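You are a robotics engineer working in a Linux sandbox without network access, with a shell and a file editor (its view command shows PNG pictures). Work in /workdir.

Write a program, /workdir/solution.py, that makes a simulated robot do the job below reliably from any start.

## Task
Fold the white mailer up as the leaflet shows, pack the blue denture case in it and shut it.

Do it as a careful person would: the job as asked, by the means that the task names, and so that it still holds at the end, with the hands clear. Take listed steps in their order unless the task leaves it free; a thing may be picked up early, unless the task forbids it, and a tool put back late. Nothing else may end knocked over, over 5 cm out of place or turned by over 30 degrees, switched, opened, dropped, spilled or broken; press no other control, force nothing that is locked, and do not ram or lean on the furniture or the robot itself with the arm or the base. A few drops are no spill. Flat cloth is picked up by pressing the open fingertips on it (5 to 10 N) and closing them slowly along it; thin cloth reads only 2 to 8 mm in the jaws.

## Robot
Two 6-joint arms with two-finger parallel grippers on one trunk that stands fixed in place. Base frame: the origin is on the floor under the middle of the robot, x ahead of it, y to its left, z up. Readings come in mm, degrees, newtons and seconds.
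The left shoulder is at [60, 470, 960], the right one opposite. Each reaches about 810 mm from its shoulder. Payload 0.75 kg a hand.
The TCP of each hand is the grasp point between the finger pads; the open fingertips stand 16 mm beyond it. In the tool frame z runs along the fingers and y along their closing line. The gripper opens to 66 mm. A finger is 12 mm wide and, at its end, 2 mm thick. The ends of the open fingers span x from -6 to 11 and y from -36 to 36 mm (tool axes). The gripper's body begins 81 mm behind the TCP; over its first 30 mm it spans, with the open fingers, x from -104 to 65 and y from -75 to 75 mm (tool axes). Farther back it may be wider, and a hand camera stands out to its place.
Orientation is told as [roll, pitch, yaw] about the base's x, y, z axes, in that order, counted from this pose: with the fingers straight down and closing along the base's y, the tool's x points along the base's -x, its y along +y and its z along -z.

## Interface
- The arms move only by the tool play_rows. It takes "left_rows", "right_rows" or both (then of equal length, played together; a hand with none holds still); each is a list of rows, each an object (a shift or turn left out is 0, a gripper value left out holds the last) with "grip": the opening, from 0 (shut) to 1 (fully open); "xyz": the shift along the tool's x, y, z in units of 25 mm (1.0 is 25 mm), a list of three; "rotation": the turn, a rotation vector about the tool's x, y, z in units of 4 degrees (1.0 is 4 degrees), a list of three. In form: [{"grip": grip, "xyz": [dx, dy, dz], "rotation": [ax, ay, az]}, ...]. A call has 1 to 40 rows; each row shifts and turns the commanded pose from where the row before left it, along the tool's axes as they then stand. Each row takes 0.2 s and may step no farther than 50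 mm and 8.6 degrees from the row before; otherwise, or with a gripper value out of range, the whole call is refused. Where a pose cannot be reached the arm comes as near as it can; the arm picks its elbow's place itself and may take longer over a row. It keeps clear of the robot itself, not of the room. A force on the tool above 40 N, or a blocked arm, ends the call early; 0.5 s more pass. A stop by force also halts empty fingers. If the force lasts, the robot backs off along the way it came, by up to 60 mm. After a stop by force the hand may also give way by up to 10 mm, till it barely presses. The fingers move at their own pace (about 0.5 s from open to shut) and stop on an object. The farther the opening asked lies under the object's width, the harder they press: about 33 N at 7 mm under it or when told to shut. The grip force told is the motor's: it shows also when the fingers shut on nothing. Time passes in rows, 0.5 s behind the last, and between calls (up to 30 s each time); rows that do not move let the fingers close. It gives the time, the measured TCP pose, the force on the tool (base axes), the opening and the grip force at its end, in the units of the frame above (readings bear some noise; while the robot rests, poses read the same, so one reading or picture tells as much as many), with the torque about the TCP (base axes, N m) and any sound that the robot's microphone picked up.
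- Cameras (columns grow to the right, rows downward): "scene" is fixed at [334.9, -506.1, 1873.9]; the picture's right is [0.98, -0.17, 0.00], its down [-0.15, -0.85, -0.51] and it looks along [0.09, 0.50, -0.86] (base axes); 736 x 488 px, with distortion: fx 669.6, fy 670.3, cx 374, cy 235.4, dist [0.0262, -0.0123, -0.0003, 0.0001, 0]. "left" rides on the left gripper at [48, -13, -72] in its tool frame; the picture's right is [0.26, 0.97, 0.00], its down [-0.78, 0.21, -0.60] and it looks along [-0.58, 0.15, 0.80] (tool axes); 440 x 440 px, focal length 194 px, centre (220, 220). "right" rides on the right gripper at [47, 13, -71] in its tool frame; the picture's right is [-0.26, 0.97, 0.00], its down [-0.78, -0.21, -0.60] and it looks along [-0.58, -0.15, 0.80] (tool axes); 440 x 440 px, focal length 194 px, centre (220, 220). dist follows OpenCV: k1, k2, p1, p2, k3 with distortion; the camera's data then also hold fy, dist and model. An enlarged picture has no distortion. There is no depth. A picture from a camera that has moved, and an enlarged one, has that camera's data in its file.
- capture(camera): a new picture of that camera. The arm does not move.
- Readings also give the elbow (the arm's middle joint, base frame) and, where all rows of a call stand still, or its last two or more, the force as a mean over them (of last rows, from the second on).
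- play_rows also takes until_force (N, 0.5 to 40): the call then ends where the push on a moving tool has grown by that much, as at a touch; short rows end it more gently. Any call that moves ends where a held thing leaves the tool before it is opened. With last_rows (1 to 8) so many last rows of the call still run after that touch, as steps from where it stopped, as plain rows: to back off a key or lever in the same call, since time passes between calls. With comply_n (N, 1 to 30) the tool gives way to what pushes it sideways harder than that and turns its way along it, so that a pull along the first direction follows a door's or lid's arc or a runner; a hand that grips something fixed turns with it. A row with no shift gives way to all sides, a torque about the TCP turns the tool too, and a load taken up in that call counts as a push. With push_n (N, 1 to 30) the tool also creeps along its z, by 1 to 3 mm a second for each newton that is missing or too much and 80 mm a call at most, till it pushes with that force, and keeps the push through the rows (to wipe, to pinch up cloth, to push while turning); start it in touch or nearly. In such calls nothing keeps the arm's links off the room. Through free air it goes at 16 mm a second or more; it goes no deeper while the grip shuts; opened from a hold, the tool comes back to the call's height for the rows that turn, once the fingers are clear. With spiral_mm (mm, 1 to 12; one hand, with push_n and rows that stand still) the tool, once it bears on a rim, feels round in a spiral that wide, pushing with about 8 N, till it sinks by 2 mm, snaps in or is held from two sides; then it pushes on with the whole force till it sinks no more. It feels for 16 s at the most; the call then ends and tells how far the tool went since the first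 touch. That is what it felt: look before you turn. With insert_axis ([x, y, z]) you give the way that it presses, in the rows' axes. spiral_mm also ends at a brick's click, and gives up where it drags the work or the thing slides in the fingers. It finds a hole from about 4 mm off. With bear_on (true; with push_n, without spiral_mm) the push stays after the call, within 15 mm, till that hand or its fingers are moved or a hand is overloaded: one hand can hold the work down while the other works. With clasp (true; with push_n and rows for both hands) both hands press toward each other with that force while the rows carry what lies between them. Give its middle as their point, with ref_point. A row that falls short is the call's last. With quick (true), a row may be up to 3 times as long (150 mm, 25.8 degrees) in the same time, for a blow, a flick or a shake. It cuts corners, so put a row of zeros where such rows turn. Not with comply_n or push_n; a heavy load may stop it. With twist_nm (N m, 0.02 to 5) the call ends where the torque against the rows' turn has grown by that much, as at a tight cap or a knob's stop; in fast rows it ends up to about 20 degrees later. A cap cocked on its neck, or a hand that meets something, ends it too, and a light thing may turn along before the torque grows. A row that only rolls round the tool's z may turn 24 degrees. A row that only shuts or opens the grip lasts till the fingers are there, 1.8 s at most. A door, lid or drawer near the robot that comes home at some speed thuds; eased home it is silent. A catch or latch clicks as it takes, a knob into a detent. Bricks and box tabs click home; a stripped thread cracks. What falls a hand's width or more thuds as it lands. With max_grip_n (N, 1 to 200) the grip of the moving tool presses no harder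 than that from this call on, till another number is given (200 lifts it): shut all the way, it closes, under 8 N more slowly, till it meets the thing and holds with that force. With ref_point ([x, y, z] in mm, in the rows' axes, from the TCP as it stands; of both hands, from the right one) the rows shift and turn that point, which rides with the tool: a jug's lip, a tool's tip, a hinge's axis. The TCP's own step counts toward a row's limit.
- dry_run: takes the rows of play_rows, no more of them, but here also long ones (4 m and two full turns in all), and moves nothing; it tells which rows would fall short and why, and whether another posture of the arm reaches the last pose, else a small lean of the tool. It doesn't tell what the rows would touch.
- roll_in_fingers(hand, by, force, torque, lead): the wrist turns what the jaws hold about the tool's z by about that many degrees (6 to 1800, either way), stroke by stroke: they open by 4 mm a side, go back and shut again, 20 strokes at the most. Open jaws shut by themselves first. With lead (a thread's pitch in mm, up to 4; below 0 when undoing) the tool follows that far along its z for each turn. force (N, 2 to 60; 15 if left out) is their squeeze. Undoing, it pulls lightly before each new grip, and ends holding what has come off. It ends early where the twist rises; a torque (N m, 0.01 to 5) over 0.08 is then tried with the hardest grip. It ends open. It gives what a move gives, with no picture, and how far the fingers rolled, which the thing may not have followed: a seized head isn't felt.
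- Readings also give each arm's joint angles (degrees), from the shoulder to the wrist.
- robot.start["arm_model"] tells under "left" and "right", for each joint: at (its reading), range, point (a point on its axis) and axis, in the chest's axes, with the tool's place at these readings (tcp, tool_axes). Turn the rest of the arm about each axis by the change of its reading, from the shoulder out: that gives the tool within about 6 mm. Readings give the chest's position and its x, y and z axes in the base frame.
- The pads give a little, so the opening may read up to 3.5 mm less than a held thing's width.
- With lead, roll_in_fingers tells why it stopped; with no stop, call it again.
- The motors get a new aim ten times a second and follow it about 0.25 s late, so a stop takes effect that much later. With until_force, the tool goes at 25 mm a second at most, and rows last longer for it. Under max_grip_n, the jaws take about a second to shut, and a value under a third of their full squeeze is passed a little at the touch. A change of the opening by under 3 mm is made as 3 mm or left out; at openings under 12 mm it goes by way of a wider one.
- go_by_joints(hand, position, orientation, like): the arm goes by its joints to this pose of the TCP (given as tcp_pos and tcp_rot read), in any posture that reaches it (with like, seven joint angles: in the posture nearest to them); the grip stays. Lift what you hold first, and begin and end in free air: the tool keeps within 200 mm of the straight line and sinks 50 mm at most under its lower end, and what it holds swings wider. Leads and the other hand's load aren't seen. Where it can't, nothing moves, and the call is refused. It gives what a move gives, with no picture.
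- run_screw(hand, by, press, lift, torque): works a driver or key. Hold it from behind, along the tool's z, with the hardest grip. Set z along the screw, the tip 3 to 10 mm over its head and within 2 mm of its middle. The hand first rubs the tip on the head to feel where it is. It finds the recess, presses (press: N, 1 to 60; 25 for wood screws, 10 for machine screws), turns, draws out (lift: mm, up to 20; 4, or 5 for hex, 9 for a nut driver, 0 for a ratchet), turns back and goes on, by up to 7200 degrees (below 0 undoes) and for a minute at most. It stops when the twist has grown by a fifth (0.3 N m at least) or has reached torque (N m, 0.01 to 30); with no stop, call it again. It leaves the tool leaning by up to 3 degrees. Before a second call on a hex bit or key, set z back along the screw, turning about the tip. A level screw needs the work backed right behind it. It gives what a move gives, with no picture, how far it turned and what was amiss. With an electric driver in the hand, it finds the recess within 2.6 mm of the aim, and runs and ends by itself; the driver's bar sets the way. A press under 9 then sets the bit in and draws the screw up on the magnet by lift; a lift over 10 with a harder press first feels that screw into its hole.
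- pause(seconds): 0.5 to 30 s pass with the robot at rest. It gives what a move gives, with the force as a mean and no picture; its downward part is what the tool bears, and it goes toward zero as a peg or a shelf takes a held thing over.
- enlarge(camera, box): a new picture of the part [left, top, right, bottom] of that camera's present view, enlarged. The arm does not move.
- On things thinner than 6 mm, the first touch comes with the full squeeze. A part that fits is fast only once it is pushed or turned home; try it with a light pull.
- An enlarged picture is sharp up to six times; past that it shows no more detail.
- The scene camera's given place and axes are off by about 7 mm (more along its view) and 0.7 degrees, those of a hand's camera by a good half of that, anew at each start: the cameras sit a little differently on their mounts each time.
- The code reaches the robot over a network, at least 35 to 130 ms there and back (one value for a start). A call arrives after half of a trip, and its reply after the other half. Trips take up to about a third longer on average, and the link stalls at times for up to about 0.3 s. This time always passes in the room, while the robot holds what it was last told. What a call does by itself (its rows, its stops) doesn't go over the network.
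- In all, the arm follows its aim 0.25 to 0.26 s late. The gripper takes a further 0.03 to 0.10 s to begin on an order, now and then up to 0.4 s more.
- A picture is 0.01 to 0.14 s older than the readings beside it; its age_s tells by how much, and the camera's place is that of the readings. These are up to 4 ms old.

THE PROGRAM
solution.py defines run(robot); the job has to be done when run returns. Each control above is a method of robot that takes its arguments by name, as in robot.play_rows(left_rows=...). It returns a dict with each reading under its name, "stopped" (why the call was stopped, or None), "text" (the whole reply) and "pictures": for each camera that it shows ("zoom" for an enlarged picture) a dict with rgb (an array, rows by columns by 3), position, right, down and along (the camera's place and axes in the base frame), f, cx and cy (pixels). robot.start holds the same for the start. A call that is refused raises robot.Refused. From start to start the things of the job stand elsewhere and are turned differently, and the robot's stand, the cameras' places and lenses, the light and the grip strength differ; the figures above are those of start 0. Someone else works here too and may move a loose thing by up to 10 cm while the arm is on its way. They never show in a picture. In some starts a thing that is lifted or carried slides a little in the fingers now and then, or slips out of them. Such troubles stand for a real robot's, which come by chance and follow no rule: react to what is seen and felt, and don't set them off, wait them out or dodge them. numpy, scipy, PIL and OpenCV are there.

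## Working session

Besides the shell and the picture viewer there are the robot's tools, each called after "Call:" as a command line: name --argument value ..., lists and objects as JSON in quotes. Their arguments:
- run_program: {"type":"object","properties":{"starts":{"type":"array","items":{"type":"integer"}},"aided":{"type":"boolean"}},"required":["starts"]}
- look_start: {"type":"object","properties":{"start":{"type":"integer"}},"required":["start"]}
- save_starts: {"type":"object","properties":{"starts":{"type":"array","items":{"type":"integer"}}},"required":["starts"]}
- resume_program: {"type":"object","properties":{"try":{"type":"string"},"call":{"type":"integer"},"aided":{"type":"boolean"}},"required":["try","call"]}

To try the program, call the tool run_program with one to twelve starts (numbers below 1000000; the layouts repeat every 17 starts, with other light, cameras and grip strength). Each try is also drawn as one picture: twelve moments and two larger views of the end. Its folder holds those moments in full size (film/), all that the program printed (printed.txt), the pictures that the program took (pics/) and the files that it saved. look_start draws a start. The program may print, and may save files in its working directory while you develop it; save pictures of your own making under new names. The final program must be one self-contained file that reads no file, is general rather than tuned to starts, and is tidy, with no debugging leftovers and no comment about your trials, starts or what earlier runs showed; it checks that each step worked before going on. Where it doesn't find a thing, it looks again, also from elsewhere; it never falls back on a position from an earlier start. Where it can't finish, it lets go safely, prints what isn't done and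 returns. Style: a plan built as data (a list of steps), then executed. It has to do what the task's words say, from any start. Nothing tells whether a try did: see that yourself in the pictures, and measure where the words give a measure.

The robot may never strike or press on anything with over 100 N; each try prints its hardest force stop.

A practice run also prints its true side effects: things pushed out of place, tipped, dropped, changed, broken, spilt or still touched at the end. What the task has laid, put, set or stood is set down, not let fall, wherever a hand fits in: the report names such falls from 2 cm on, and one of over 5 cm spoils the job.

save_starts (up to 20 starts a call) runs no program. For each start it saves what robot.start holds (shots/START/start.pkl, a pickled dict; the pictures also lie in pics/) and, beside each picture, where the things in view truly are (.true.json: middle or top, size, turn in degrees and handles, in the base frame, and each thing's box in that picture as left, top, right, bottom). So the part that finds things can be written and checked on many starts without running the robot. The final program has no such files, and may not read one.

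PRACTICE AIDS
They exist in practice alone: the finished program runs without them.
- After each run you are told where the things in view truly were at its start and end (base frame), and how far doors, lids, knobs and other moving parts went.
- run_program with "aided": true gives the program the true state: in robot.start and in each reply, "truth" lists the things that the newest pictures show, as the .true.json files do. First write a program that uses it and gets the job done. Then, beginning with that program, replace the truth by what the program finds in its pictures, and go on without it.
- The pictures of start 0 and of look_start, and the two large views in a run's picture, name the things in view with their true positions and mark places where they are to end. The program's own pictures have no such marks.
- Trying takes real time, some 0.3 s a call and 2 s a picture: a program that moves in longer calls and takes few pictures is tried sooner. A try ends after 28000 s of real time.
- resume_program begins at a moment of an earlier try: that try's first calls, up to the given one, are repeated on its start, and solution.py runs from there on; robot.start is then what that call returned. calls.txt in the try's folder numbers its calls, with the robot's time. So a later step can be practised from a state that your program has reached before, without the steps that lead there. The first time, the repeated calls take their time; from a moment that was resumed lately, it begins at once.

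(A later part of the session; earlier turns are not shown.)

```bash
cd /workdir && cat src/g_job.py && sed -n 1,260p src/h_steps.py
```

```text
# ---------------------------------------------------------------- handling the mailer

SIDE = {"left": -1, "right": 1}
OTHER = {"left": "right", "right": "left"}


def sided(vector, hand):
    """A point or offset that is given for the mailer's right side, on either side."""
    return np.array([SIDE[hand] * vector[0], *vector[1:]], float)


def sided_attitude(angles, hand):
    heading, lean, roll = angles
    return (heading, lean, roll) if hand == "right" else (180 - heading, lean, -roll)


def part_way(a, b, share):
    return tuple(np.add(a, share * np.subtract(b, a)))


def raised(tool, height):
    return pose(tool[:3, :3], tool[:3, 3] + height * UP)


@dataclass
class Key:
    """A moment of a fold: the creases' angles, the tool's attitude, opening and push, and how far its tip has slid."""
    angles: tuple
    attitude: tuple
    opening: float = 0.0
    force: float = 0.0
    slide: float = 0.0


def between_keys(keys, step=9.0):
    out = [keys[0]]
    for a, b in zip(keys, keys[1:]):
        count = int(np.ceil(max(1, np.abs(np.subtract(b.angles, a.angles)).sum() / step, abs(b.slide - a.slide) / 5,
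                                abs(b.opening - a.opening) / 22)))
        for share in np.arange(1, count + 1) / count:
            out.append(Key(*(np.add(u, np.subtract(v, u) * share) for u, v in zip(vars(a).values(), vars(b).values()))))
    return out


class Bench:
    """The arms at work, with what is known of the mailer's place, its creases and the case."""

    def __init__(self, robot):
        self.rig = Rig(robot)
        self.eyes = Eyes(self.rig)
        self.room = self.box = self.case = None
        self.angles = dict.fromkeys(CREASES, 0.0)
        self.bent, self.unsure = set(), []
        self.seen_at = self.case_seen_at = None
        self.busy, self.taken_from = set(), None
        self.pressed, self.clicks_before = set(), dict.fromkeys(HANDS, 0)

    # -------- looking

    def expect(self, angles):
        """Notes where some creases are about to go; the next look seeks them over their whole range."""
        self.angles = {**self.angles, **angles}
        self.bent.update(angles)
        self.unsure += [name for name in angles if name not in self.unsure and not name.endswith(("top", "inner"))]

    def look(self):
        """Measures the mailer's place and its creases anew, unless the arms have rested since the last look."""
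        if self.seen_at != self.rig.calls:
            self.box, angles, _ = self.eyes.track(self.box, self.angles, self.unsure)
            self.angles = {name: angles[name] if name in self.bent else 0.0 for name in CREASES}
            self.unsure, self.seen_at = [], self.rig.calls

    def confirm(self, within=4.5):
        """The mailer must still be where the hands take it to be."""
        box = self.box
        self.look()
        far, turned = gap(box, self.box)
        if far > within or turned > within / 1.5:
            raise Failure("the mailer has been moved")
        self.box = box

    def in_box(self, case):
        return (np.abs(place(inverse(self.box), case[:3, 3])[:2]) < (FLOOR_X, FLOOR_Y)).all()

    def see_case(self, view):
        """Measures the case's place in a picture; false if it is not plainly in view."""
        def hidden(points):
            return hidden_by_panels(frames_of(self.box, self.angles), points, view.frame[:3, 3])[1:].any(0)

        case, miss = find_case(view, self.box[2, 3], hidden)
        if case is not None and self.in_box(case):
            case, miss = find_case(view, self.box[2, 3] + CARD, hidden)
        if miss < 3.0:
            self.case, self.case_seen_at = case, self.rig.calls
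        return miss < 3.0

    # -------- poses

    def at(self, point, axes, tip=TIP):
        """The tool pose that puts a fingertip at a point; point and axes are in the mailer frame."""
        return self.box @ pose(axes, np.asarray(point, float) - axes @ tip)

    def resting(self, point, angles, opening=0.0):
        return self.box @ touching(np.array(point, float), attitude(*angles), opening)

    def shifted(self, tool, offset):
        return pose(tool[:3, :3], tool[:3, 3] + self.box[:3, :3] @ offset)

    def backward(self, tool):
        return -self.box[:3, :3].T @ tool[:3, 2]

    def frame(self, panel, **angles):
        return panel_frames({**self.angles, **angles})[panel]

    def touch(self, panel, spot, angles, key, finger):
        """The way point at which a finger just touches a panel's outer face, with its tip over a spot of it."""
        frame = self.frame(panel, **angles)
        axes, tip = attitude(*key.attitude), fingertip(finger, key.opening)
        flat = (finger_edges(finger, key.opening) - tip) @ axes.T @ frame[:3, :3] + (*spot, 0.0)
        depth = flat[inside_outline(PANELS[panel][3], flat), 2].max()
        return Way(self.at(place(frame, (*spot, -depth)), axes, tip), key.force * self.box[:3, :3] @ frame[:3, 2],
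                   pace=12.0, opening=key.opening)

    def arc(self, panel, spot, creases, keys, finger=0, sliding=None):
        """Way points for bending a panel; unless told otherwise, the tip slides away from its crease."""
        sliding = np.array(sliding or PANELS[panel][2])
        return [self.touch(panel, spot + key.slide * sliding, dict(zip(creases, key.angles)), key, finger)
                for key in between_keys(keys)]

    def on_front_wall(self, x, angle, sway, roll, radius=26.0):
        """The tool pose for holding the front wall from above, swayed in the wall's plane."""
        frame = self.frame("front", front=angle)
        along = frame[:3, :3] @ (np.sin(np.radians(sway)), np.cos(np.radians(sway)), 0.0)
        return self.at(place(frame, (x, -FLOOR_Y - radius, CARD / 2)), aim(along, roll * frame[:3, 2]))

    def tipped(self, axis, pivot, degrees):
        r = turn(unit(axis), degrees)
        return self.box @ pose(r, pivot - r @ pivot)

    # -------- moves

    def wait(self, seconds):
        self.rig.take(self.rig.robot.pause(seconds=seconds))

    def sweep(self, hand, q, opening=None):
        """Through free air to a posture, in as low an arch as keeps clear of the mailer."""
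        arm, points = self.rig.arms[hand], box_points(self.box, self.angles)
        width = max(arm.width, opening or 0.0)

        def spare(joints):
            links = arm_points(hand, joints)[1][:4, None]
            return min(hand_gap(forward(hand, joints), points, width), np.linalg.norm(links - points, axis=2).min() - ARM_RADIUS)

        wanted = min(22.0, spare(arm.goal) - 2, spare(q) - 2)
        traces = [arm.sweep(q, opening, lift) for lift in (0, 30, 60, 100, 150)]
        self.rig.play({hand: max(traces, key=lambda trace: min(wanted, *(spare(row[0]) for row in trace)))})

    def travel(self, hand, tool, opening=None, tip=TIP):
        """Through free air to a pose."""
        q = easy_posture(hand, within_reach(hand, tool, tip))
        if q is None:
            raise Failure(f"the {hand} arm cannot reach its work")
        self.rig.arms[hand].point = tip
        self.sweep(hand, q, opening)

    def approach(self, hand, tool, offsets, opening, tip=TIP, check=None):
        """Come up to a pose by way of places beside it, and stop exactly at the last of them."""
        stops = [self.shifted(tool, offset) for offset in offsets]
        self.travel(hand, stops[0], opening, tip)
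        if check or not self.busy:
            (check or self.confirm)()
        self.busy.add(hand)
        self.rig.move(hand, *(Way(stop) for stop in stops[1:]))
        if np.linalg.norm(self.rig.arms[hand].miss()) > 14:
            raise Failure(f"something is in the {hand} hand's way")
        self.rig.settle(hand)

    def withdraw(self, hand, offsets, rest=True):
        start = self.rig.arms[hand].aimed
        self.rig.move(hand, *(Way(self.shifted(start, offset), pace=20.0) for offset in offsets))
        self.busy.discard(hand)
        if rest:
            self.rest(hand)

    def rest(self, hand):
        self.sweep(hand, self.rig.arms[hand].home)

    def press(self, hand, tool, force, opening=0.0, check=None):
        """Set the fingertips down on something flat."""
        back = self.backward(tool)
        self.approach(hand, tool, [90 * back + (0, 0, 20), 8 * back], opening, check=check)
        self.rig.move(hand, Way(tool, pace=5.0), Way(tool, -force * UP))

    def unpress(self, hand, rest=True):
        self.withdraw(hand, [(0, 0, 0), (0, 0, 5), 90 * self.backward(self.rig.arms[hand].aimed) + (0, 0, 20)], rest)

    def grip(self, hand, tool, opening=26.0, back=80.0):
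        away = self.backward(tool)
        self.approach(hand, tool, [(back + 30) * away, 12 * away], opening)
        self.rig.move(hand, Way(tool, pace=8.0))
        self.rig.move(hand, Way(tool, opening=0.0), Way(tool), Way(tool))

    def ungrip(self, hand, opening=24.0, back=100.0, rest=True):
        tool = self.rig.arms[hand].aimed
        self.rig.move(hand, Way(tool), Way(tool, opening=opening), Way(tool))
        self.withdraw(hand, [back * self.backward(tool)], rest)

    def bear(self, hand, force):
        self.rig.move(hand, Way(self.rig.arms[hand].aimed, -force * UP))

    def carry(self, hand, boxes, share=1.0):
        """Take the held mailer through some poses; the hand makes only a share of their turn."""
        tool = self.rig.arms[hand].aimed
        ends = [box @ inverse(self.box) @ tool for box in boxes]
        self.rig.move(hand, *(Way(pose(blend(tool, end, share)[:3, :3], end[:3, 3]), pace=20.0) for end in ends))
        self.box = boxes[-1]


# ---------------------------------------------------------------- sliding things into place

def dragging(tools, force):
    """Way points that press down and lean against the friction of what is slid along."""
    return [Way(b, force * (0.3 * unit(b[:3, 3] - a[:3, 3] + 1e-6) - UP), pace=99.0) for a, b in zip(tools, tools[1:])]


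def slide_blank(bench, goal):
    """One stroke of both hands toward a goal."""
    start = bench.box
    end, hands = bench.room.blank_stroke(start, bench.room.blank_route(start, goal)[1])
    poses = between(start, end, int(max(1, np.max(np.divide(gap(start, end), (10, 3))))))
    tools = {hand: [touching(place(at, (*spot, CARD)), axes) for at in poses] for hand, (spot, axes) in hands.items()}
    for hand in HANDS:
        bench.press(hand, tools[hand][0], 6)
    bench.confirm(14)
    bench.rig.follow_together({hand: dragging(tools[hand], 6) for hand in HANDS}, 3, 3)
    bench.box = end
    for hand in HANDS:
        bench.unpress(hand)


def confirm_case(bench, hand):
    case = bench.case
    if not bench.see_case(bench.eyes.hand_view(hand)):
        raise Failure("the case is not where it was")
    turned = wrap(2 * (bearing(bench.case[:, 0]) - bearing(case[:, 0]))) / 2
    bench.case = level(*bench.case[:3, 3], bearing(case[:, 0]) + turned)
    if gap(case, bench.case)[0] > 8 or abs(turned) > 12:
        raise Failure("the case has been moved")


def slide_case(bench, goal, tall=None):
    start = bench.case
    _, (first, *_), hand = bench.room.case_stroke(start, goal, tall)
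    bench.press(hand, first, 8, 38.0, lambda: confirm_case(bench, hand))
    if bench.rig.arms[hand].miss()[2] > 8:
        raise Failure("the fingers have missed the case")
    poses = between(start, goal, int(max(2, np.max(np.divide(gap(start, goal), (8, 4))))))
    bench.rig.follow(hand, dragging([at @ inverse(start) @ first for at in poses], 8), 3)
    bench.unpress(hand)


def clear_case(bench):
    slide_case(bench, bench.room.case_parking(bench.case, bench.box), box_points(bench.box, bench.angles))


# ---------------------------------------------------------------- the front and back walls

def fold_front(bench):
    """The wall overhangs the bench's edge: one finger comes up under it and bends it well past upright."""
    bench.press("left", bench.resting((-26, 14, CARD), (-40, 34, 0)), 20)
    spot, low, high = (35, -90), (128, 53, 100), (127, 53, 104)
    ways = bench.arc("front", spot, ["front"], [Key((0,), low, 36), Key((15,), low, 36, 3), Key((140,), high, 36, 4)], -1)
    bench.approach("right", ways[0].tool, [(30, -40, 90), (20, -35, -3), (0, 0, -6)], 36, fingertip(-1, 36))
    bench.expect({"front": 80})
    bench.rig.follow("right", ways, 3, 4)
    bench.wait(14)
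    bench.rig.move("right", *bench.arc("front", spot, ["front"], [Key((140,), high, 36), Key((78,), high, 36)], -1))
    bench.withdraw("right", [(5, -20, 8), (20, -30, 80)])
    bench.unpress("left")


def raise_back(bench):
    """The blank is tipped by its front wall, so that a finger gets under the lid and lifts it."""
    bench.grip("right", bench.on_front_wall(24, bench.angles["front"], -5, 1))
    bench.look()
    spot, low, high = (-56, 152), (-24, 60, -92), (-42, 60, -30)
    ways = bench.arc("lid", spot, ["back"], [Key((7,), low, 60), Key((15,), low, 60, 0.5), Key((86,), high, 60, 1.5)], 1)
    under, out = bench.at((*spot, 5), attitude(*low), fingertip(1, 60)), -turn_z(low[0])[:, 0]
    stops = [bench.shifted(under, offset) for offset in (100 * out + (0, 0, 70), 75 * out + (0, 0, 3))]
    tips = [bench.tipped((-1, 0, 0), np.array([0.0, 251.0, 0.0]), degrees) for degrees in (0, 5, 10, 15)]
    bench.carry("right", tips[1:], 0.6)
    bench.travel("left", stops[0], 60, fingertip(1, 60))
    bench.busy.add("left")
    bench.rig.move("left", Way(stops[1]))
    bench.rig.settle("left")
    bench.rig.move("left", Way(under, pace=12.0))
    bench.carry("right", tips[2::-1], 0.6)
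    bench.ungrip("right", rest=False)
    bench.press("right", bench.resting((45, -2, CARD), (120, 23, 120)), 20)
    bench.expect({"back": 47})
    bench.bent.add("lid")
    bench.rig.follow("left", ways, 3, 4)
    bench.wait(10)
    bench.rig.move("left", *bench.arc("lid", spot, ["back"], [Key((86,), high, 60), Key((40,), part_way(low, high, 0.4), 60)], 1))
    away = bench.backward(bench.rig.arms["left"].aimed)
    bench.withdraw("left", [75 * away, 90 * away + (0, 0, 40)])
    bench.unpress("right")


def fold_back(bench):
    bench.press("right", bench.resting((165, 20, CARD), (128, 38, 0)), 22)
    spot, low, high = (-48, 158), (-41, 67, -14), (-43, 45, -18)
    first = min(bench.angles["back"] - 3, 55)
    ways = bench.arc("lid", spot, ["back"], [Key((first,), low), Key((60,), low, 0, 1.5), Key((145,), high, 0, 2)])
    away = bench.backward(ways[0].tool)
    bench.approach("left", ways[0].tool, [110 * away + (-20, 0, 60), 90 * away + (0, 8, -6), (0, 8, -6)], 0)
    bench.expect({"back": 81})
    bench.rig.follow("left", ways, 3, 4)
    bench.wait(14)
    bench.rig.move("left", *bench.arc("lid", spot, ["back"], [Key((145,), high), Key((76,), part_way(low, high, 0.2))]))
    bench.withdraw("left", [(-20, 15, 0), (-110, 30, 70)])
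    bench.unpress("right")


def front_hold(bench, hand):
    side = SIDE[hand]
    return bench.on_front_wall(30 * side, bench.angles["front"], -15 * side, side)


def carry_to(bench, goal):
    """One hand draws the mailer to a place by its front wall."""
    def spare(hand):
        tool = inverse(bench.box) @ front_hold(bench, hand)
        postures = [easy_posture(hand, at @ tool) for at in (raised(bench.box, 80), bench.box, goal)]
        return min(12.0, *(-99.0 if q is None else room(hand, q, goal[2, 3]) for q in postures))

    hand = max(("right", "left"), key=spare)
    bench.grip(hand, front_hold(bench, hand))
    bench.look()
    bench.carry(hand, [raised(at, 1.5) for at in between(bench.box, goal, 5)] + [goal])
    bench.ungrip(hand)


# ---------------------------------------------------------------- the ears and the side walls

EARS = {  # the spot pushed, three attitudes on the way, and the offsets for coming and for going
    "back": ((111, 76), ((195, 45, 28), (180, 50, 40), (172, 56, 55)), ((60, 15, 90), (30, 8, 15), (0, 4, 0)), (70, -10, 90)),
    "front": ((109, -80), ((172, 40, 180), (180, 40, 180), (186, 40, 180)), ((30, -15, 70), (0, -4, 0)), (40, -10, 70)),
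}


def fold_ear(bench, hand, wall):
    ear = f"{hand} {wall} ear"
    spot, attitudes, coming, going = EARS[wall]
    spot, (a, b, c) = sided(spot, hand), (sided_attitude(angles, hand) for angles in attitudes)
    ways = bench.arc(ear, spot, [ear], [Key((-4,), a), Key((12,), a, 0, 1), Key((85,), b, 0, 1.5), Key((152,), c, 0, 2)])
    bench.approach(hand, ways[0].tool, [sided(offset, hand) for offset in coming], 0)
    bench.expect({ear: 90, "back": bench.angles["back"]})
    bench.rig.follow(hand, ways, 2, 4)
    bench.wait(8)
    bench.rig.move(hand, *bench.arc(ear, spot, [ear], [Key((152,), c), Key((85,), b), Key((76,), b)]))
    bench.withdraw(hand, [sided((20, 0, 15), hand), sided(going, hand)])


def fold_ears(bench, hand):
    bench.grip(OTHER[hand], front_hold(bench, OTHER[hand]))
    bench.bear(OTHER[hand], 10)
    for wall in EARS:
        if not ear_in(bench, hand, wall):
            bench.look()
            fold_ear(bench, hand, wall)
    bench.ungrip(OTHER[hand])


def ear_in(bench, hand, wall):
    return bench.angles[f"{hand} {wall} ear"] > 72


def nudge_back(bench, hand):
    """The back wall has crept outward; pushed upright again, it brings its ears down to the floor."""
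    angles = sided_attitude((220, 50, 60), hand)
    ways = bench.arc(hand + " wing", sided((92, 142), hand), ["back"], [Key((58,), angles), Key((93,), angles, 0, 0.5)])
    bench.approach(hand, ways[0].tool, [sided((60, -10, 50), hand), sided((30, 0, 15), hand), (0, 0, 0)], 0)
    bench.rig.move(hand, *ways)
    bench.expect({"back": 82})
    bench.withdraw(hand, [(0, 20, 0), sided((50, 15, 20), hand)], rest=False)


ROLLING = ((182, 46, 13), (187, 36, -59), (147, 24, -118), (137, 22, -138), (121, 18, -149), (100, 15, -170))


def rolling_ways(bench, hand):
    """One finger raises the side wall and rolls it over the ears, while the other opens to straddle it."""
    a, b, c, d, e, f = (sided_attitude(angles, hand) for angles in ROLLING)
    keys = [Key((17, 6, 6), a, 0, 0.3), Key((88, 10, 8), b, 0, 0.7, -10), Key((90, 20, 10), part_way(b, c, 0.4), 0, 1.4, -14),
            Key((90, 55, 12), c, 66, 2.0, -16), Key((90, 92, 14), d, 66, 3.0, -16), Key((90, 90, 26), d, 66, 1.5, -6),
            Key((90, 90, 45), e, 62, 1.5, -2), Key((90, 90, 72), f, 38, 1.5, 2), Key((90, 88, 77), f, 36, 1.5, 10)]
    creases = side_creases(hand)
    return bench.arc(creases[2], sided((171, -5), hand), creases, keys, -SIDE[hand])


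def gathering_ways(bench, hand):
    """For a rolled wall that has sprung out: one finger pushes it upright, and the other comes down on its inner part."""
    wide, e, f = (sided_attitude(angles, hand) for angles in ((146, 32, -122), *ROLLING[4:]))
    outer = hand + " outer"
    keys = [Key((bench.angles[outer] - 9,), wide, 66, 0, 10), Key((90,), wide, 66, 1.5, 6), Key((90,), part_way(wide, e, 0.5), 50, 1),
            Key((90,), e, 46, 0.5, -8), Key((90,), f, 36, 0, -23)]
    return bench.arc(outer, sided((114, -5), hand), [outer], keys, SIDE[hand])


def get_under_side(bench, hand):
    """The mailer is tipped by its front wall, so that a finger gets under the flat side wall."""
    side, holder = SIDE[hand], OTHER[hand]
    first = rolling_ways(bench, hand)[0].tool
    stops = [bench.shifted(first, sided(offset, hand)) for offset in ((60, 5, 50), (45, 5, -2), (-3, 0, -2))]
    tips = [bench.tipped((-0.7, -side, 0), sided((-FLOOR_X, FLOOR_Y, 0), hand), degrees) for degrees in (0, 5, 10, 16)]
    bench.carry(holder, tips[1:])
    bench.travel(hand, stops[0], 0, fingertip(-side, 0))
    bench.busy.add(hand)
    bench.rig.move(hand, Way(stops[1]), Way(stops[2], pace=15.0))
    bench.rig.settle(hand)
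    bench.carry(holder, tips[2::-1])
    bench.bear(holder, 15)
    if bench.angles[hand + " outer"] < 15:
        bench.angles.update(zip(side_creases(hand), (15, 7, 6)))
    bench.look()


def pinch_side(bench, hand):
    """The fingers that straddle the rolled wall pinch it upright, which leads its tab over the floor to the slot.
    Then they rock inward, so that the inner finger draws the tab down into it."""
    rig, arm, side = bench.rig, bench.rig.arms[hand], SIDE[hand]
    tool = inverse(bench.box) @ arm.aimed

    def pinch(lean, height):
        return bench.at((74.5 * side, place(tool, TIP)[1], height), turn((0, -side, 0), lean) @ tool[:3, :3])

    for height in (14, 10):
        rig.move(hand, Way(pinch(-3, height), opening=36), Way(pinch(-3, height), opening=0), *[Way(pinch(-3, height))] * 4)
        if arm.width < 12.5:
            break
    for lean in (-3, 1, 5, 8, 10):
        if not has_clicked(bench, hand):
            rig.move(hand, *[Way(pinch(lean, height), -13 * UP)] * 2)
    last = arm.aimed
    rig.move(hand, *[Way(last, -4 * UP)] * 2, Way(last, -4 * UP, opening=30), Way(last), Way(pinch(0, height + 3)))
    bench.withdraw(hand, [70 * bench.backward(tool)])


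def has_clicked(bench, hand):
    return bench.rig.clicks > bench.clicks_before[hand]


def roll_side(bench, hand):
    holder, bench.clicks_before[hand] = OTHER[hand], bench.rig.clicks
    bench.pressed.discard(hand)
    if bench.angles["back"] < 80:
        bench.bear(holder, 10)
        nudge_back(bench, hand)
        bench.bear(holder, 0)
    if bench.angles[hand + " top"] + bench.angles[hand + " inner"] < 60:
        get_under_side(bench, hand)
        ways = rolling_ways(bench, hand)
    else:
        bench.bear(holder, 15)
        bench.look()
        ways = gathering_ways(bench, hand)
        away = bench.backward(ways[0].tool)
        bench.approach(hand, ways[0].tool, [90 * away, 5 * away], 66, fingertip(SIDE[hand], 66))
    bench.expect({**dict(zip(side_creases(hand), LOCKED)), "back": 89})
    bench.rig.follow(hand, ways, 3, 3)
    pinch_side(bench, hand)
    bench.look()


def fold_side(bench, hand):
```

```bash
cd /workdir && sed -n 260,600p src/h_steps.py
```

```text
def fold_side(bench, hand):
    side, holder = SIDE[hand], OTHER[hand]
    bench.grip(holder, bench.on_front_wall(-40 * side, bench.angles["front"], 21 * side, -side, 35))
    bench.angles["front"] = 89
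    bench.rig.move(holder, Way(bench.on_front_wall(-40 * side, 89, 21 * side, -side, 35)))
    if not is_locked(bench.angles, hand):
        roll_side(bench, hand)
    if is_locked(bench.angles, hand):
        press_top(bench, hand)
        leave_top(bench, hand)
    bench.ungrip(holder)


def press_top(bench, hand):
    """Lay the shut fingers across a side wall's top and press on it, harder and harder until its tab has clicked home."""
    rig, side, axes = bench.rig, SIDE[hand], attitude(*sided_attitude((172, 50, 0), hand))
    edges = (finger_edges(0, 0, np.arange(0, 40, 0.5)) - TIP) @ axes.T + (62 * side, -16, 0)
    top = bench.at((62 * side, -16, 56.3 - edges[np.abs(side * edges[:, 0] - 75) < 5, 2].min()), axes)
    bench.approach(hand, top, [sided((20, 0, 50), hand), (0, 0, 8)], 0)
    push = bench.box[:3, :3] @ (-0.2 * side, 0, -1)
    extra = rig.lean(hand, top, 17 * push)
    for force in (21, 25, 29):
        if not has_clicked(bench, hand):
            rig.move(hand, *[Way(top, force * push + extra)] * 3)
    bench.pressed.add(hand)


def leave_top(bench, hand):
    bench.withdraw(hand, [(0, 0, 0), (0, 0, 10), sided((30, 0, 50), hand)])


# ---------------------------------------------------------------- the tuck, the case and the wings

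def on_tuck(bench, lid, tuck):
    frame, sway = bench.frame("tuck", lid=lid, tuck=tuck), np.radians(60)
    axes = aim(frame[:3, :3] @ (-np.sin(sway), -np.cos(sway), 0), -frame[:3, 2])
    return Way(bench.at(place(frame, (42, TUCK_Y + 23, CARD / 2)), axes), pace=12.0)


def fold_tuck(bench):
    press_top(bench, "right")
    leave_top(bench, "right")
    bench.look()
    press_top(bench, "left")
    bench.look()
    start = bench.angles["lid"], bench.angles["tuck"]
    bench.grip("right", on_tuck(bench, *start).tool, 40, 30)
    bench.expect({"tuck": 66})
    bench.angles["lid"] = -10
    bench.rig.follow("right", [on_tuck(bench, *part_way(start, (-29, 120), t)) for t in np.linspace(0, 1, 15)], 3, 4)
    bench.wait(8)
    bench.rig.move("right", *(on_tuck(bench, *part_way((-29, 120), (-14, 68), t)) for t in np.linspace(0, 1, 7)))
    bench.ungrip("right", 30, 60)
    leave_top(bench, "left")


def grip_on_case(lean, height, roll=180):
    """The tool's pose in the case's frame, with the fingers on its long sides and their tips at a height."""
    axes = attitude(90, lean, roll)
    return pose(axes, height * UP - axes @ TIP)


CASE_GRIP = grip_on_case(25, 13)
CASE_MIDDLE = np.array([0.0, 3.5])
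INTO_BOX = ((105, -17, 69), (0, -17, 66), (0, -2, 33), (0, 3, CARD))


def can_carry(bench, cases, grip, tall):
    """Whether the right hand can take the case through some poses in one smooth move, clear of the mailer."""
    poses = [at for a, b in zip(cases, cases[1:]) for at in between(a, b, 4)]
    postures = [easy_posture("right", at @ grip) for at in poses]
    if any(q is None for q in postures) or np.abs(np.diff(postures, axis=0)).max() > 60:
        return False
    return all(room("right", q, bench.room.height + 20) > 2 and hand_gap(at @ grip, tall) > 10
               and (np.abs(place(inverse(at), tall) - (0, 0, 14)) > (34, 45, 20)).any(1).all() for q, at in zip(postures, poses))


def way_to_box(bench, case, tall):
    """Poses by which the case is carried round the lid to the box's right wall; None if it cannot be taken as it lies."""
    x, y, height = INTO_BOX[0]
    corner = bench.box @ level(np.clip(place(inverse(bench.box), case[:3, 3])[0] - 10, x, 170), 5, height, 0)
    for flip in (0, 180):
        start = slid(case, (0, 0, flip))
        cases = [start, raised(start, height), corner, bench.box @ level(x, y, height, 0)]
        if can_carry(bench, cases, CASE_GRIP, tall):
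            return cases
    return None


def lifting_grip(bench, case, goal, tall):
    """A grip by which the case can be lifted over to another pose on the bench; None if there is none."""
    grips = (level(0, 0, 0, flip) @ grip_on_case(lean, 13, roll) for lean in (20, 8, 35) for roll in (0, 180) for flip in (0, 180))
    return next((grip for grip in grips if can_carry(bench, [raised(case, 80), case, goal, raised(goal, 80)], grip, tall)), None)


def packing_places(bench):
    """The nearest poses on the bench from which the case can surely be packed."""
    room_, case, tall = bench.room, bench.case, box_points(bench.box, bench.angles)
    free = np.minimum(room_.free, clearance(room_.chart, blank_cover(room_.chart, [bench.box], ["floor", "back"])))
    turns = [wrap(2 * (bearing(bench.box[:, 0]) - bearing(case[:, 0]) + off)) / 2 for off in (8, -4, -16)]
    options = [(at, spare, room_.crowding(free, [case, at], CASE_RING, 10))
               for at, spare in room_.case_places(case, free, turns) if spare > 8 and in_reach(at, 50)]
    places = sorted(((np.dot(gap(case, at), (1.0, 0.5)) + 4 * max(0.0, 20 - spare) + 3 * max(0.0, 48 - room_.inset(at[:3, 3]))
                      + 6 * crowding, at) for at, spare, crowding in options if crowding < 35), key=lambda option: option[0])
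    errors = ((0, 0, 0), (5, 5, 5), (-5, -5, -5), (5, -5, 5), (-5, 5, -5))
    return list(islice((at for _, at in places if all(way_to_box(bench, slid(at, error), tall) for error in errors)), 40))[::3]


def fetch_case(bench):
    """Lifts or slides the case toward where it can be packed from; if need be, the mailer first makes way for the hand."""
    case, places = bench.case, packing_places(bench)
    for shift in (0, 50, 100, 150):
        aside = slid(bench.box, (-shift, 0, 0))
        tall = box_points(aside, bench.angles)
        for share in (1.0, 0.5, 0.0):
            goals = [pose(blend(case, at, share)[:3, :3], at[:3, 3]) for at in places]
            goals = [goal for goal in goals if share == 1 or gap(case, goal)[0] > 45 or gap(case, goal)[1] > 15]
            lifts = ((lift_case, goal, lifting_grip(bench, case, goal, tall)) for goal in goals)
            slides = ((slide_case, goal, tall if bench.room.case_stroke(case, goal, tall)[0] > 2 else None) for goal in goals)
            for action, goal, means in (option for options in (lifts, slides) for option in options if option[2] is not None):
                if shift:
                    carry_to(bench, aside)
                    bench.look()
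                return action(bench, goal, means)
    raise Failure("the case cannot be brought within reach")


def holds_case(bench, hand):
    arm = bench.rig.arms[hand]
    return arm.opening == 0 and abs(arm.width - CASE_WIDTH) < 4


def check_hold(bench):
    if not holds_case(bench, "right"):
        raise Failure("the case is not in the fingers")


def take_case(bench, grip):
    """The right hand looks at the case from above and grips it; gives the tool's pose."""
    bench.travel("right", raised(bench.case @ grip, 80), 66)
    confirm_case(bench, "right")
    rig, pick = bench.rig, bench.case @ grip
    bench.busy.add("right")
    rig.move("right", Way(raised(pick, 30)))
    rig.settle("right")
    confirm_case(bench, "right")
    rig.move("right", Way(pick, pace=10.0))
    rig.move("right", Way(pick, opening=0), *[Way(pick)] * 5, max_grip_n=15)
    check_hold(bench)
    bench.taken_from = pick
    return pick


def set_case_down(bench, tool):
    check_hold(bench)
    bench.rig.settle("right")
    bench.rig.move("right", Way(raised(tool, 1), pace=8.0), Way(tool))
    if bench.rig.arms["right"].miss()[2] < -8 and tool is not bench.taken_from:
        raise Failure("the case has come down on something")
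    bench.taken_from = None
    bench.rig.move("right", Way(tool, opening=66), Way(tool), Way(tool), max_grip_n=200)


def put_case_back(bench):
    tool, pick = bench.rig.arms["right"].aimed, bench.taken_from
    bench.rig.move("right", Way(raised(tool, max(0.0, pick[2, 3] + 70 - tool[2, 3]))), Way(raised(pick, 70)), Way(raised(pick, 25)))
    set_case_down(bench, pick)


def lift_case(bench, goal, grip):
    pick = take_case(bench, grip)
    bench.rig.move("right", Way(raised(pick, 24), pace=12.0), Way(raised(goal @ grip, 24)))
    set_case_down(bench, goal @ grip)
    bench.withdraw("right", [(0, 0, 80)])


def pack_case(bench):
    cases = way_to_box(bench, bench.case, box_points(bench.box, bench.angles))
    if cases is None:
        return fetch_case(bench)
    pick = take_case(bench, inverse(bench.case) @ cases[0] @ CASE_GRIP)
    bench.rig.move("right", Way(raised(pick, INTO_BOX[0][2]), pace=15.0), Way(cases[2] @ CASE_GRIP))
    bench.look()
    *above, put = (bench.box @ level(*spot, 0) @ CASE_GRIP for spot in INTO_BOX)
    bench.rig.settle("right")
    bench.rig.move("right", *(Way(tool) for tool in above))
    set_case_down(bench, put)
    bench.withdraw("right", [(0, -12, 45), (0, -60, 70)])


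def on_case(bench, hand, opening=30, turned=0.0):
    """Two fingertips come down over the packed case; gives the pose in which they touch its top."""
    middle = place(inverse(bench.box) @ bench.case, CASE_HEIGHT * UP)
    top = bench.resting(middle + (0, 2, 0), np.add(sided_attitude((102, 27, 180), hand), (turned, 0, 0)), opening)
    bench.approach(hand, top, [sided((50, -75, 65), hand), sided((10, -30, 50), hand), (0, 0, 8)], opening)
    return top


def leave_case(bench, hand):
    bench.withdraw(hand, [(0, 0, 0), (0, 0, 10), sided((10, -30, 40), hand), sided((50, -75, 55), hand)])


def centre_case(bench, spot, askew):
    """The left fingertips drag the case to the middle of the box, and square to it."""
    turned = np.clip(-askew, -24, 24)
    top = on_case(bench, "left", 42, 8 - turned / 2)
    goal = bench.box @ level(*CASE_MIDDLE, 0, turned) @ level(*-spot, 0, 0) @ inverse(bench.box) @ top
    bench.rig.lean("left", top, -8 * UP)
    bench.rig.follow("left", dragging(between(top, goal, 6), 8))
    leave_case(bench, "left")


def turning_grip(bench, angle, spot, rise=0.0, tilt=None):
    """The left hand's pose round the case when that is turned so far from lying across the box.
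    The farther it is turned, the more the hand has to tilt away from the lid."""
    tilt = 7 * np.sin(np.radians(angle)) ** 6 if tilt is None else tilt
    case = pose(turn((1, 0, 0), tilt) @ turn_z(angle), (*spot, CARD + 26 * np.sin(np.radians(tilt)) + rise))
    return bench.box @ case @ grip_on_case(12, 18)


def leave_box(bench, angle, spot):
    """The left fingers let go of the case, and shut above it so as not to wedge between the walls."""
    def at(dy, rise, tilt):
        return turning_grip(bench, angle, np.add(spot, (0, dy)), rise, tilt)

    rig, down, up = bench.rig, bench.rig.arms["left"].aimed, at(-4.5, 14, 9)
    rig.move("left", Way(down, opening=63), Way(down), Way(down), max_grip_n=200)
    rig.move("left", Way(at(-1, 7, 8), pace=5.0), Way(up, pace=5.0), Way(up), Way(up, opening=0), Way(up), Way(at(-11.5, 10, 20)))
    if rig.arms["left"].width > 2:
        raise Failure("the left fingers have caught on something")
    bench.withdraw("left", [(0, -27, 20), (-20, -70, 55)])


def turn_case(bench):
    """The case goes in across the box, for want of room. Here it is turned to lie along it, clear of the tuck."""
    rig, case = bench.rig, inverse(bench.box) @ bench.case
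    spot, angle = case[:2, 3], wrap(2 * bearing(case[:, 0])) / 2
    if not -33 < angle < 50 or abs(spot[0]) > 16:
        return centre_case(bench, spot, angle if -50 < angle < 50 else angle - 90 * np.sign(angle))
    bench.approach("left", turning_grip(bench, angle, spot - (0, 8), 10, 20), [(-20, -70, 55), (0, -27, 20), (0, 0, 0)], 0)
    over, take = turning_grip(bench, angle, spot, 15), turning_grip(bench, angle, spot)
    rig.move("left", Way(over, pace=8.0), Way(over, opening=66), Way(over), Way(over))
    rig.settle("left")
    rig.move("left", Way(take, pace=8.0))
    rig.move("left", Way(take, opening=0), *[Way(take)] * 5, max_grip_n=15)
    if holds_case(bench, "left"):
        rig.follow("left", [Way(turning_grip(bench, angle + share * (96 - angle), part_way(spot, (7, 9), min(1, 2 * share)), 2))
                            for share in np.linspace(0, 1, 13)], 4, 1)
        angle, spot = 96, (7, 8.5)
        rig.move("left", *[Way(turning_grip(bench, angle, spot, -0.5))] * 2)
    leave_box(bench, angle, spot)


def fold_wing(bench, hand):
    """The push begins low on the wing, or the lid would give way first and jam the wing on the side wall."""
    bench.rig.lean(OTHER[hand], on_case(bench, OTHER[hand]), -20 * UP)
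    bench.look()
    wing, spot = hand + " wing", sided((101, 152), hand)
    a, b, c = (sided_attitude(angles, hand) for angles in ((185, 50, 47), (172, 50, 21), (163, 52, 35)))
    keys = [Key((bench.angles[wing] - 7, bench.angles["lid"]), a, 0, 0, -13), Key((42, -2), part_way(a, b, 0.4), 0, 2, -12),
            Key((90, -6), b, 0, 2), Key((146, -18), c, 0, 1.5)]
    ways = bench.arc(wing, spot, [wing, "lid"], keys, sliding=(0, 1))
    bench.approach(hand, ways[0].tool, [sided((70, 10, 40), hand), sided((40, 8, 15), hand), (0, 5, 0)], 0)
    bench.expect({wing: 86, "lid": -7})
    bench.rig.follow(hand, ways)
    bench.wait(8)
    bench.rig.move(hand, *bench.arc(wing, spot, [wing, "lid"], [Key((146, -18), c), Key((90, -14), b), Key((76, -14), b)]))
    bench.withdraw(hand, [sided((20, 0, 15), hand), sided((70, -10, 50), hand)])
    leave_case(bench, OTHER[hand])


# ---------------------------------------------------------------- shutting the lid

def cupping(lean):
    """The left hand's attitude over the lid: swayed to the left, and leaning toward the back."""
    axes = turn((1, 0, 0), lean) @ attitude(0, 20, 0)
    heading, tilt = bearing(axes[:, 2]), np.degrees(np.arccos(-axes[2, 2]))
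    return heading, tilt, bearing((attitude(heading, tilt, 0).T @ axes)[:, 0])


def cup(bench, x, key):
    """The front fingertip lies on the tuck and the rear one just off the lid; gives the way point and the lean."""
    (lid, tuck), (radius, clear) = key.angles, key.attitude
    frame = bench.frame("lid", lid=lid)
    front = place(bench.frame("tuck", lid=lid, tuck=tuck), (x, TUCK_Y + radius, 0))
    across = -clear - place(inverse(frame), front)[2]
    chord = across * frame[:3, 2] - np.sqrt(max(key.opening ** 2 - across ** 2, 0)) * frame[:3, 1]
    lean = max(4, np.degrees(np.arctan2(chord[2], chord[1]))) if lid > 5 else 5
    tool = bench.at(front + (0, 0, 2), attitude(*cupping(lean)), fingertip(-1, key.opening))
    return Way(tool, -key.force * bench.box[:3, :3] @ frame[:3, 1], 12.0, key.opening), lean


def hold_side(bench):
    axes = attitude(180, 37, 180)
    ends = (finger_edges(0, 30, np.zeros(1)) - TIP) @ axes.T
    top = bench.at((80, -22, 55) - ends[ends[:, 2] < ends[:, 2].min() + 0.01].mean(0), axes)
    bench.approach("right", top, [(50, -10, 40), (0, 0, 8)], 30)
    bench.rig.lean("right", top, bench.box[:3, :3] @ (-4, 0, -15))


CUPPING = (((0, 76), (30, 5)), ((12, 110), (30, 5)), ((30, 117), (30, 4)), ((45, 119), (30, 2)), ((62, 118), (29, 1)),
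           ((69, 112), (25, 0)), ((77, 100), (17, -1)))


def shut_lid(bench):
    """The open fingers cup the tuck and lead it in behind the front wall; then one presses the lid down."""
    hold_side(bench)
    bench.look()
    rig, x, lid, tuck = bench.rig, -12, bench.angles["lid"], bench.angles["tuck"]
    stages = [(angles, spots) for angles, spots in CUPPING if angles[0] > lid + 4] or CUPPING[-1:]
    keys = [Key((lid, tuck - 8), stages[0][1], 36)] + [Key(angles, spots, 36, 2) for angles, spots in stages]
    ways, leans = zip(*(cup(bench, x, key) for key in between_keys(keys)))
    bench.approach("left", ways[0].tool, [(0, -30, 30), (0, 0, 5)], 36, fingertip(-1, 36))
    bench.expect({"lid": 90, "tuck": 90})
    rig.follow("left", ways)
    spot = x, place(inverse(bench.box @ bench.frame("lid", lid=77)) @ ways[-1].tool, fingertip(1, 36))[1]
    rig.arms["left"].point = fingertip(1, 66)
    keys = [Key((angle,), cupping(leans[-1] - less), opening, 2)
            for angle, less, opening in ((78, 0, 36), (78, 3, 46), (78, 6, 56), (79, 8, 66))] + [Key((91,), cupping(6), 66, 4)]
    ways = [bench.touch("lid", spot, {"lid": key.angles[0]}, key, 1) for key in between_keys(keys, 4)]
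    rig.follow("left", ways, 2, 8)
    for force in (10, 18):
        rig.move("left", *[Way(ways[-1].tool, -force * UP)] * 3)
    bench.withdraw("left", [(0, 0, 0), (0, 0, 8), (0, 0, 38), (0, -30, 118)])
    bench.withdraw("right", [(0, 0, 0), (3, 0, 10), (50, -10, 40)])
```

```bash
cd /workdir && cat src/c_arm.py
```

```text
# ---------------------------------------------------------------- moving the arms

SAG = np.array([0.0, 0.15, 0.15, 1.0, 0.6, 0.0])  # degrees per N m of the arm's own weight
STIFFNESS = np.radians([43.0, 265.0, 227.0, 10.0, 37.0, 10.0])  # N m per degree
STICTION = np.array([0.21, 0.15, 0.3, 0.13, 0.1, 0.28])  # degrees
STICTION_PER_LOAD = np.array([0.0, 0.068, 0.0, 0.0, 0.0, 0.0])
ROW_MM, ROW_DEGREES, MOST_ROWS = 48.0, 8.3, 40
NO_PUSH, NO_AID = np.zeros(3), np.zeros(6)


class Failure(Exception):
    """A step could not be done."""


class Slip(Failure):
    """Something has left the fingers."""


@dataclass
class Way:
    """A pose on a hand's way, the force that its fingertip is to exert there and the pace of getting there."""
    tool: np.ndarray
    push: np.ndarray = field(default_factory=lambda: NO_PUSH)
    pace: float = 25.0
    opening: float = None
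    aid: np.ndarray = field(default_factory=lambda: NO_AID)


class Arm:
    """One arm: its readings, its commanded pose, and how its soft joints lag behind their command."""

    def __init__(self, hand, reply):
        self.hand = hand
        self.side = -1 if hand == "left" else 1
        self.offsets = np.zeros(6)
        self.read(reply)
        self.goal = self.joints
        self.command = forward(hand, self.reading)
        self.trim = np.zeros(6)
        self.sense = np.zeros(6)
        self.load = NO_AID
        self.point = TIP
        self.opening = 66.0
        self.home = np.array([25.0 * self.side, -22.0, 112.0, 0.0, 75.0, 0.0])

    def read(self, reply):
        a, s = reply[self.hand + "_joint angles"], self.side
        coarse = np.array([s * a[0], a[1], a[3], s * a[4], a[5], s * a[6]])
        fine = nearest_posture(self.hand, read_pose(reply, self.hand), coarse)
        self.reading = (coarse + fine) / 2 if fine is not None and np.abs(fine - coarse).max() < 0.2 else coarse
        self.width = reply[self.hand + "_grip_width"]
        self.force = np.array(reply[self.hand + "_contact_force"])

    @property
    def joints(self):
        return self.reading + self.offsets

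    @property
    def tool(self):
        return forward(self.hand, self.joints)

    @property
    def aimed(self):
        return forward(self.hand, self.goal)

    def correct(self, offsets):
        """Take up a better knowledge of how the joints stand against their readings."""
        self.goal, self.offsets = self.goal + offsets - self.offsets, offsets

    def restart(self, moving):
        """After a stop the command is the measured pose; an arm that was moving goes on from there."""
        self.command = forward(self.hand, self.reading)
        if moving:
            self.goal, self.load, self.trim = self.joints, NO_AID, np.zeros(6)

    def told_joints(self, q):
        s = self.side
        return [float(v) for v in (s * q[0], q[1], 0.0, q[2], s * q[3], q[4], s * q[5])]

    def order(self, q, load=NO_AID):
        """The joint command under which the arm rests at q, with its joints wound up by a load."""
        weight = gravity_torques(self.hand, q)
        lag = SAG * weight - self.sense * (STICTION + STICTION_PER_LOAD * np.abs(weight))
        return np.clip(q - self.offsets - lag + load, JOINT_LOW + 0.3, JOINT_HIGH - 0.3)

    def levers(self, q):
        """How the working point moves with each joint, in metres for a radian."""
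        tool, points, axes = chain(self.hand, q)
        return np.cross(axes, place(tool, self.point) - points) / 1000.0

    def stiffness(self):
        """Newtons for each millimetre that the working point is pushed aside."""
        levers = self.levers(self.goal)
        return np.linalg.inv(1000.0 * levers.T @ (levers * np.radians(1.0) / STIFFNESS[:, None]))

    def miss(self):
        return place(self.aimed, self.point) - place(self.tool, self.point)

    def trace(self, ways):
        """Joint postures, loads and openings along a way, one for each row."""
        out, q, tool, load = [], self.goal, self.aimed, self.load
        for way in ways:
            far, turned = gap(tool, way.tool)
            count = int(max(1, np.ceil(far / way.pace - 0.01), np.ceil(turned / 6.0)))
            for k in range(1, count + 1):
                q = nearest_posture(self.hand, within_reach(self.hand, blend(tool, way.tool, k / count), self.point), q)
                if q is None or (q < JOINT_LOW).any() or (q > JOINT_HIGH).any():
                    raise Failure(f"the {self.hand} arm cannot follow its way")
                wanted = self.levers(q) @ way.push / STIFFNESS + way.aid
                out.append((q, load + (wanted - load) * k / count, way.opening))
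            tool, load = way.tool, wanted
        return out

    def sweep(self, q, opening=None, lift=0.0):
        """A trace straight through joint space, raised where the fingers would dip, and arched by some lift."""
        start, end = self.aimed, forward(self.hand, q)
        far, turned = gap(start, end)
        self.trim = np.zeros(6)
        count = int(max(1, np.ceil((far + 2 * lift) / 36.0), np.ceil(turned / 7.0), np.ceil(np.abs(q - self.goal).max() / 7.0)))
        out = []
        for share in np.arange(1, count + 1) / count:
            between = self.goal + (q - self.goal) * share
            tip = place(forward(self.hand, between), TIP)
            dip = (1 - share) * place(start, TIP)[2] + share * place(end, TIP)[2] - tip[2]
            rise = max(dip, 0.0) + lift * max(np.sin(np.pi * share), 0.0) ** 0.7
            between[1] -= np.degrees(rise / np.linalg.norm((tip - SHOULDER[self.hand])[:2]))
            out.append((between, NO_AID, opening))
        return out

    def rows(self, trace):
        """Rows that take the arm along a trace; the arm's state is moved on to its end."""
        rows = []
        for q, load, opening in trace:
            self.sense = np.where(np.abs(q - self.goal) > 0.04, np.sign(q - self.goal), self.sense)
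            self.goal, self.load = q, load
            start, end = self.command, forward(self.hand, self.order(q, load))
            end = pose(from_rotation_vector(self.trim[3:]) @ end[:3, :3], end[:3, 3] + self.trim[:3])
            far, turned = gap(start, end)
            count = int(max(1, np.ceil(far / ROW_MM), np.ceil(turned / ROW_DEGREES)))
            for k in range(1, count + 1):
                target = blend(start, end, k / count)
                step = inverse(self.command) @ target
                rows.append({"xyz": [float(v) for v in step[:3, 3] / 25.0],
                             "rotation": [float(v) for v in rotation_vector(step[:3, :3]) / 4.0]})
                self.command = target
            if opening is not None:
                self.opening = opening
                rows[-count]["grip"] = float(np.clip(opening / 66.0, 0.0, 1.0))
        return rows


class Rig:
    """Both arms."""

    def __init__(self, robot):
        self.robot = robot
        self.arms = {hand: Arm(hand, robot.start) for hand in HANDS}
        self.calls = self.clicks = 0

    def take(self, reply):
        self.calls += 1
        self.clicks += "click" in reply["text"]
        for arm in self.arms.values():
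            arm.read(reply)
        return reply

    def play(self, traces, **options):
        rows = {hand: self.arms[hand].rows(trace) for hand, trace in traces.items()}
        length = max(len(r) for r in rows.values())
        for first in range(0, length, MOST_ROWS):
            part = {hand + "_rows": (r + [{"xyz": [0, 0, 0]}] * (length - len(r)))[first:first + MOST_ROWS]
                    for hand, r in rows.items()}
            reply = self.take(self.robot.play_rows(**part, **options))
            if reply["stopped"] or "out of reach" in reply["text"]:
                for hand in HANDS if reply["stopped"] else traces:
                    self.arms[hand].restart(hand in traces)
                if "held thing left" in reply["text"]:
                    self.take(self.robot.pause(seconds=1.0))
                    raise Slip("a thing has slipped from the fingers")
                raise Failure("an arm was stopped on its way")

    def move(self, hand, *ways, **options):
        self.play({hand: self.arms[hand].trace(ways)}, **options)

    def sweep(self, hand, q, opening=None):
        self.play({hand: self.arms[hand].sweep(q, opening)})

    def follow(self, hand, ways, every=2, most=5.0):
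        self.follow_together({hand: ways}, every, most)

    def follow_together(self, ways, every=2, most=5.0):
        """Go along ways against a resistance, helping each joint that lags with up to the most force.
        What only lay between open fingers may leave them on the way."""
        aids, count = dict.fromkeys(ways, NO_AID), len(next(iter(ways.values())))
        for first in [*range(0, count, every), count - 1]:
            part = {hand: [replace(way, aid=aids[hand]) for way in ways[hand][first:first + every]] for hand in ways}
            try:
                self.play({hand: self.arms[hand].trace(part[hand]) for hand in ways})
            except Slip:
                if any(self.arms[hand].opening == 0 for hand in ways):
                    raise
                self.play({hand: arm.trace(part[hand][-1:]) if hand in ways else [(arm.goal, arm.load, None)]
                           for hand, arm in self.arms.items()})
            for hand in ways:
                arm = self.arms[hand]
                bound = most * np.maximum(np.linalg.norm(arm.levers(arm.goal), axis=1), 0.03) / STIFFNESS
                aids[hand] = np.clip(aids[hand] + 0.7 * (arm.goal - arm.joints), -bound, bound)

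    def lean(self, hand, tool, force):
        """Come into touch and bear on, without sliding aside; gives the force that keeps it from sliding."""
        arm, extra = self.arms[hand], NO_PUSH
        self.move(hand, Way(tool, pace=4.0), Way(tool, 0.3 * force))
        level = np.array([1.0, 1.0, 0.0])
        first = arm.miss()
        for share in (0.65, 1.0, 1.0, 1.0):
            self.move(hand, Way(tool, share * force + extra), Way(tool, share * force + extra))
            slid = (arm.miss() - first) * level
            if share == 1.0 and np.linalg.norm(slid) < 1.5:
                break
            extra = limited(extra + 0.7 * level * (arm.stiffness() @ slid), 4.0)
        return extra

    def settle(self, hand):
        """In free air, trim the command until the fingertip is where it is meant to be."""
        arm = self.arms[hand]
        for within in (0.8, 1.5, 2.2, 3.5):
            if np.linalg.norm(arm.miss()) < within:
                break
            miss = arm.goal - arm.joints
            off = np.abs(miss) > 0.06
            short, aimed = forward(hand, arm.goal - miss * off), arm.aimed
            arm.trim = arm.trim + np.r_[aimed[:3, 3] - short[:3, 3], rotation_vector(aimed[:3, :3] @ short[:3, :3].T)]
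            arm.sense = np.where(off, np.sign(miss), arm.sense)
            self.play({hand: [(arm.goal, arm.load, None)]})

    def jump(self, hand, q):
        """Go by joints, through free air."""
        arm = self.arms[hand]
        arm.trim, arm.sense = np.zeros(6), np.sign(q - arm.joints)
        order = arm.order(q)
        target = forward(hand, order)
        self.take(self.robot.go_by_joints(hand=hand, position=[float(v) for v in target[:3, 3]],
                                          orientation=[float(v) for v in told_angles(target)],
                                          like=arm.told_joints(order)))
        arm.command, arm.goal, arm.load = target, q, NO_AID
```

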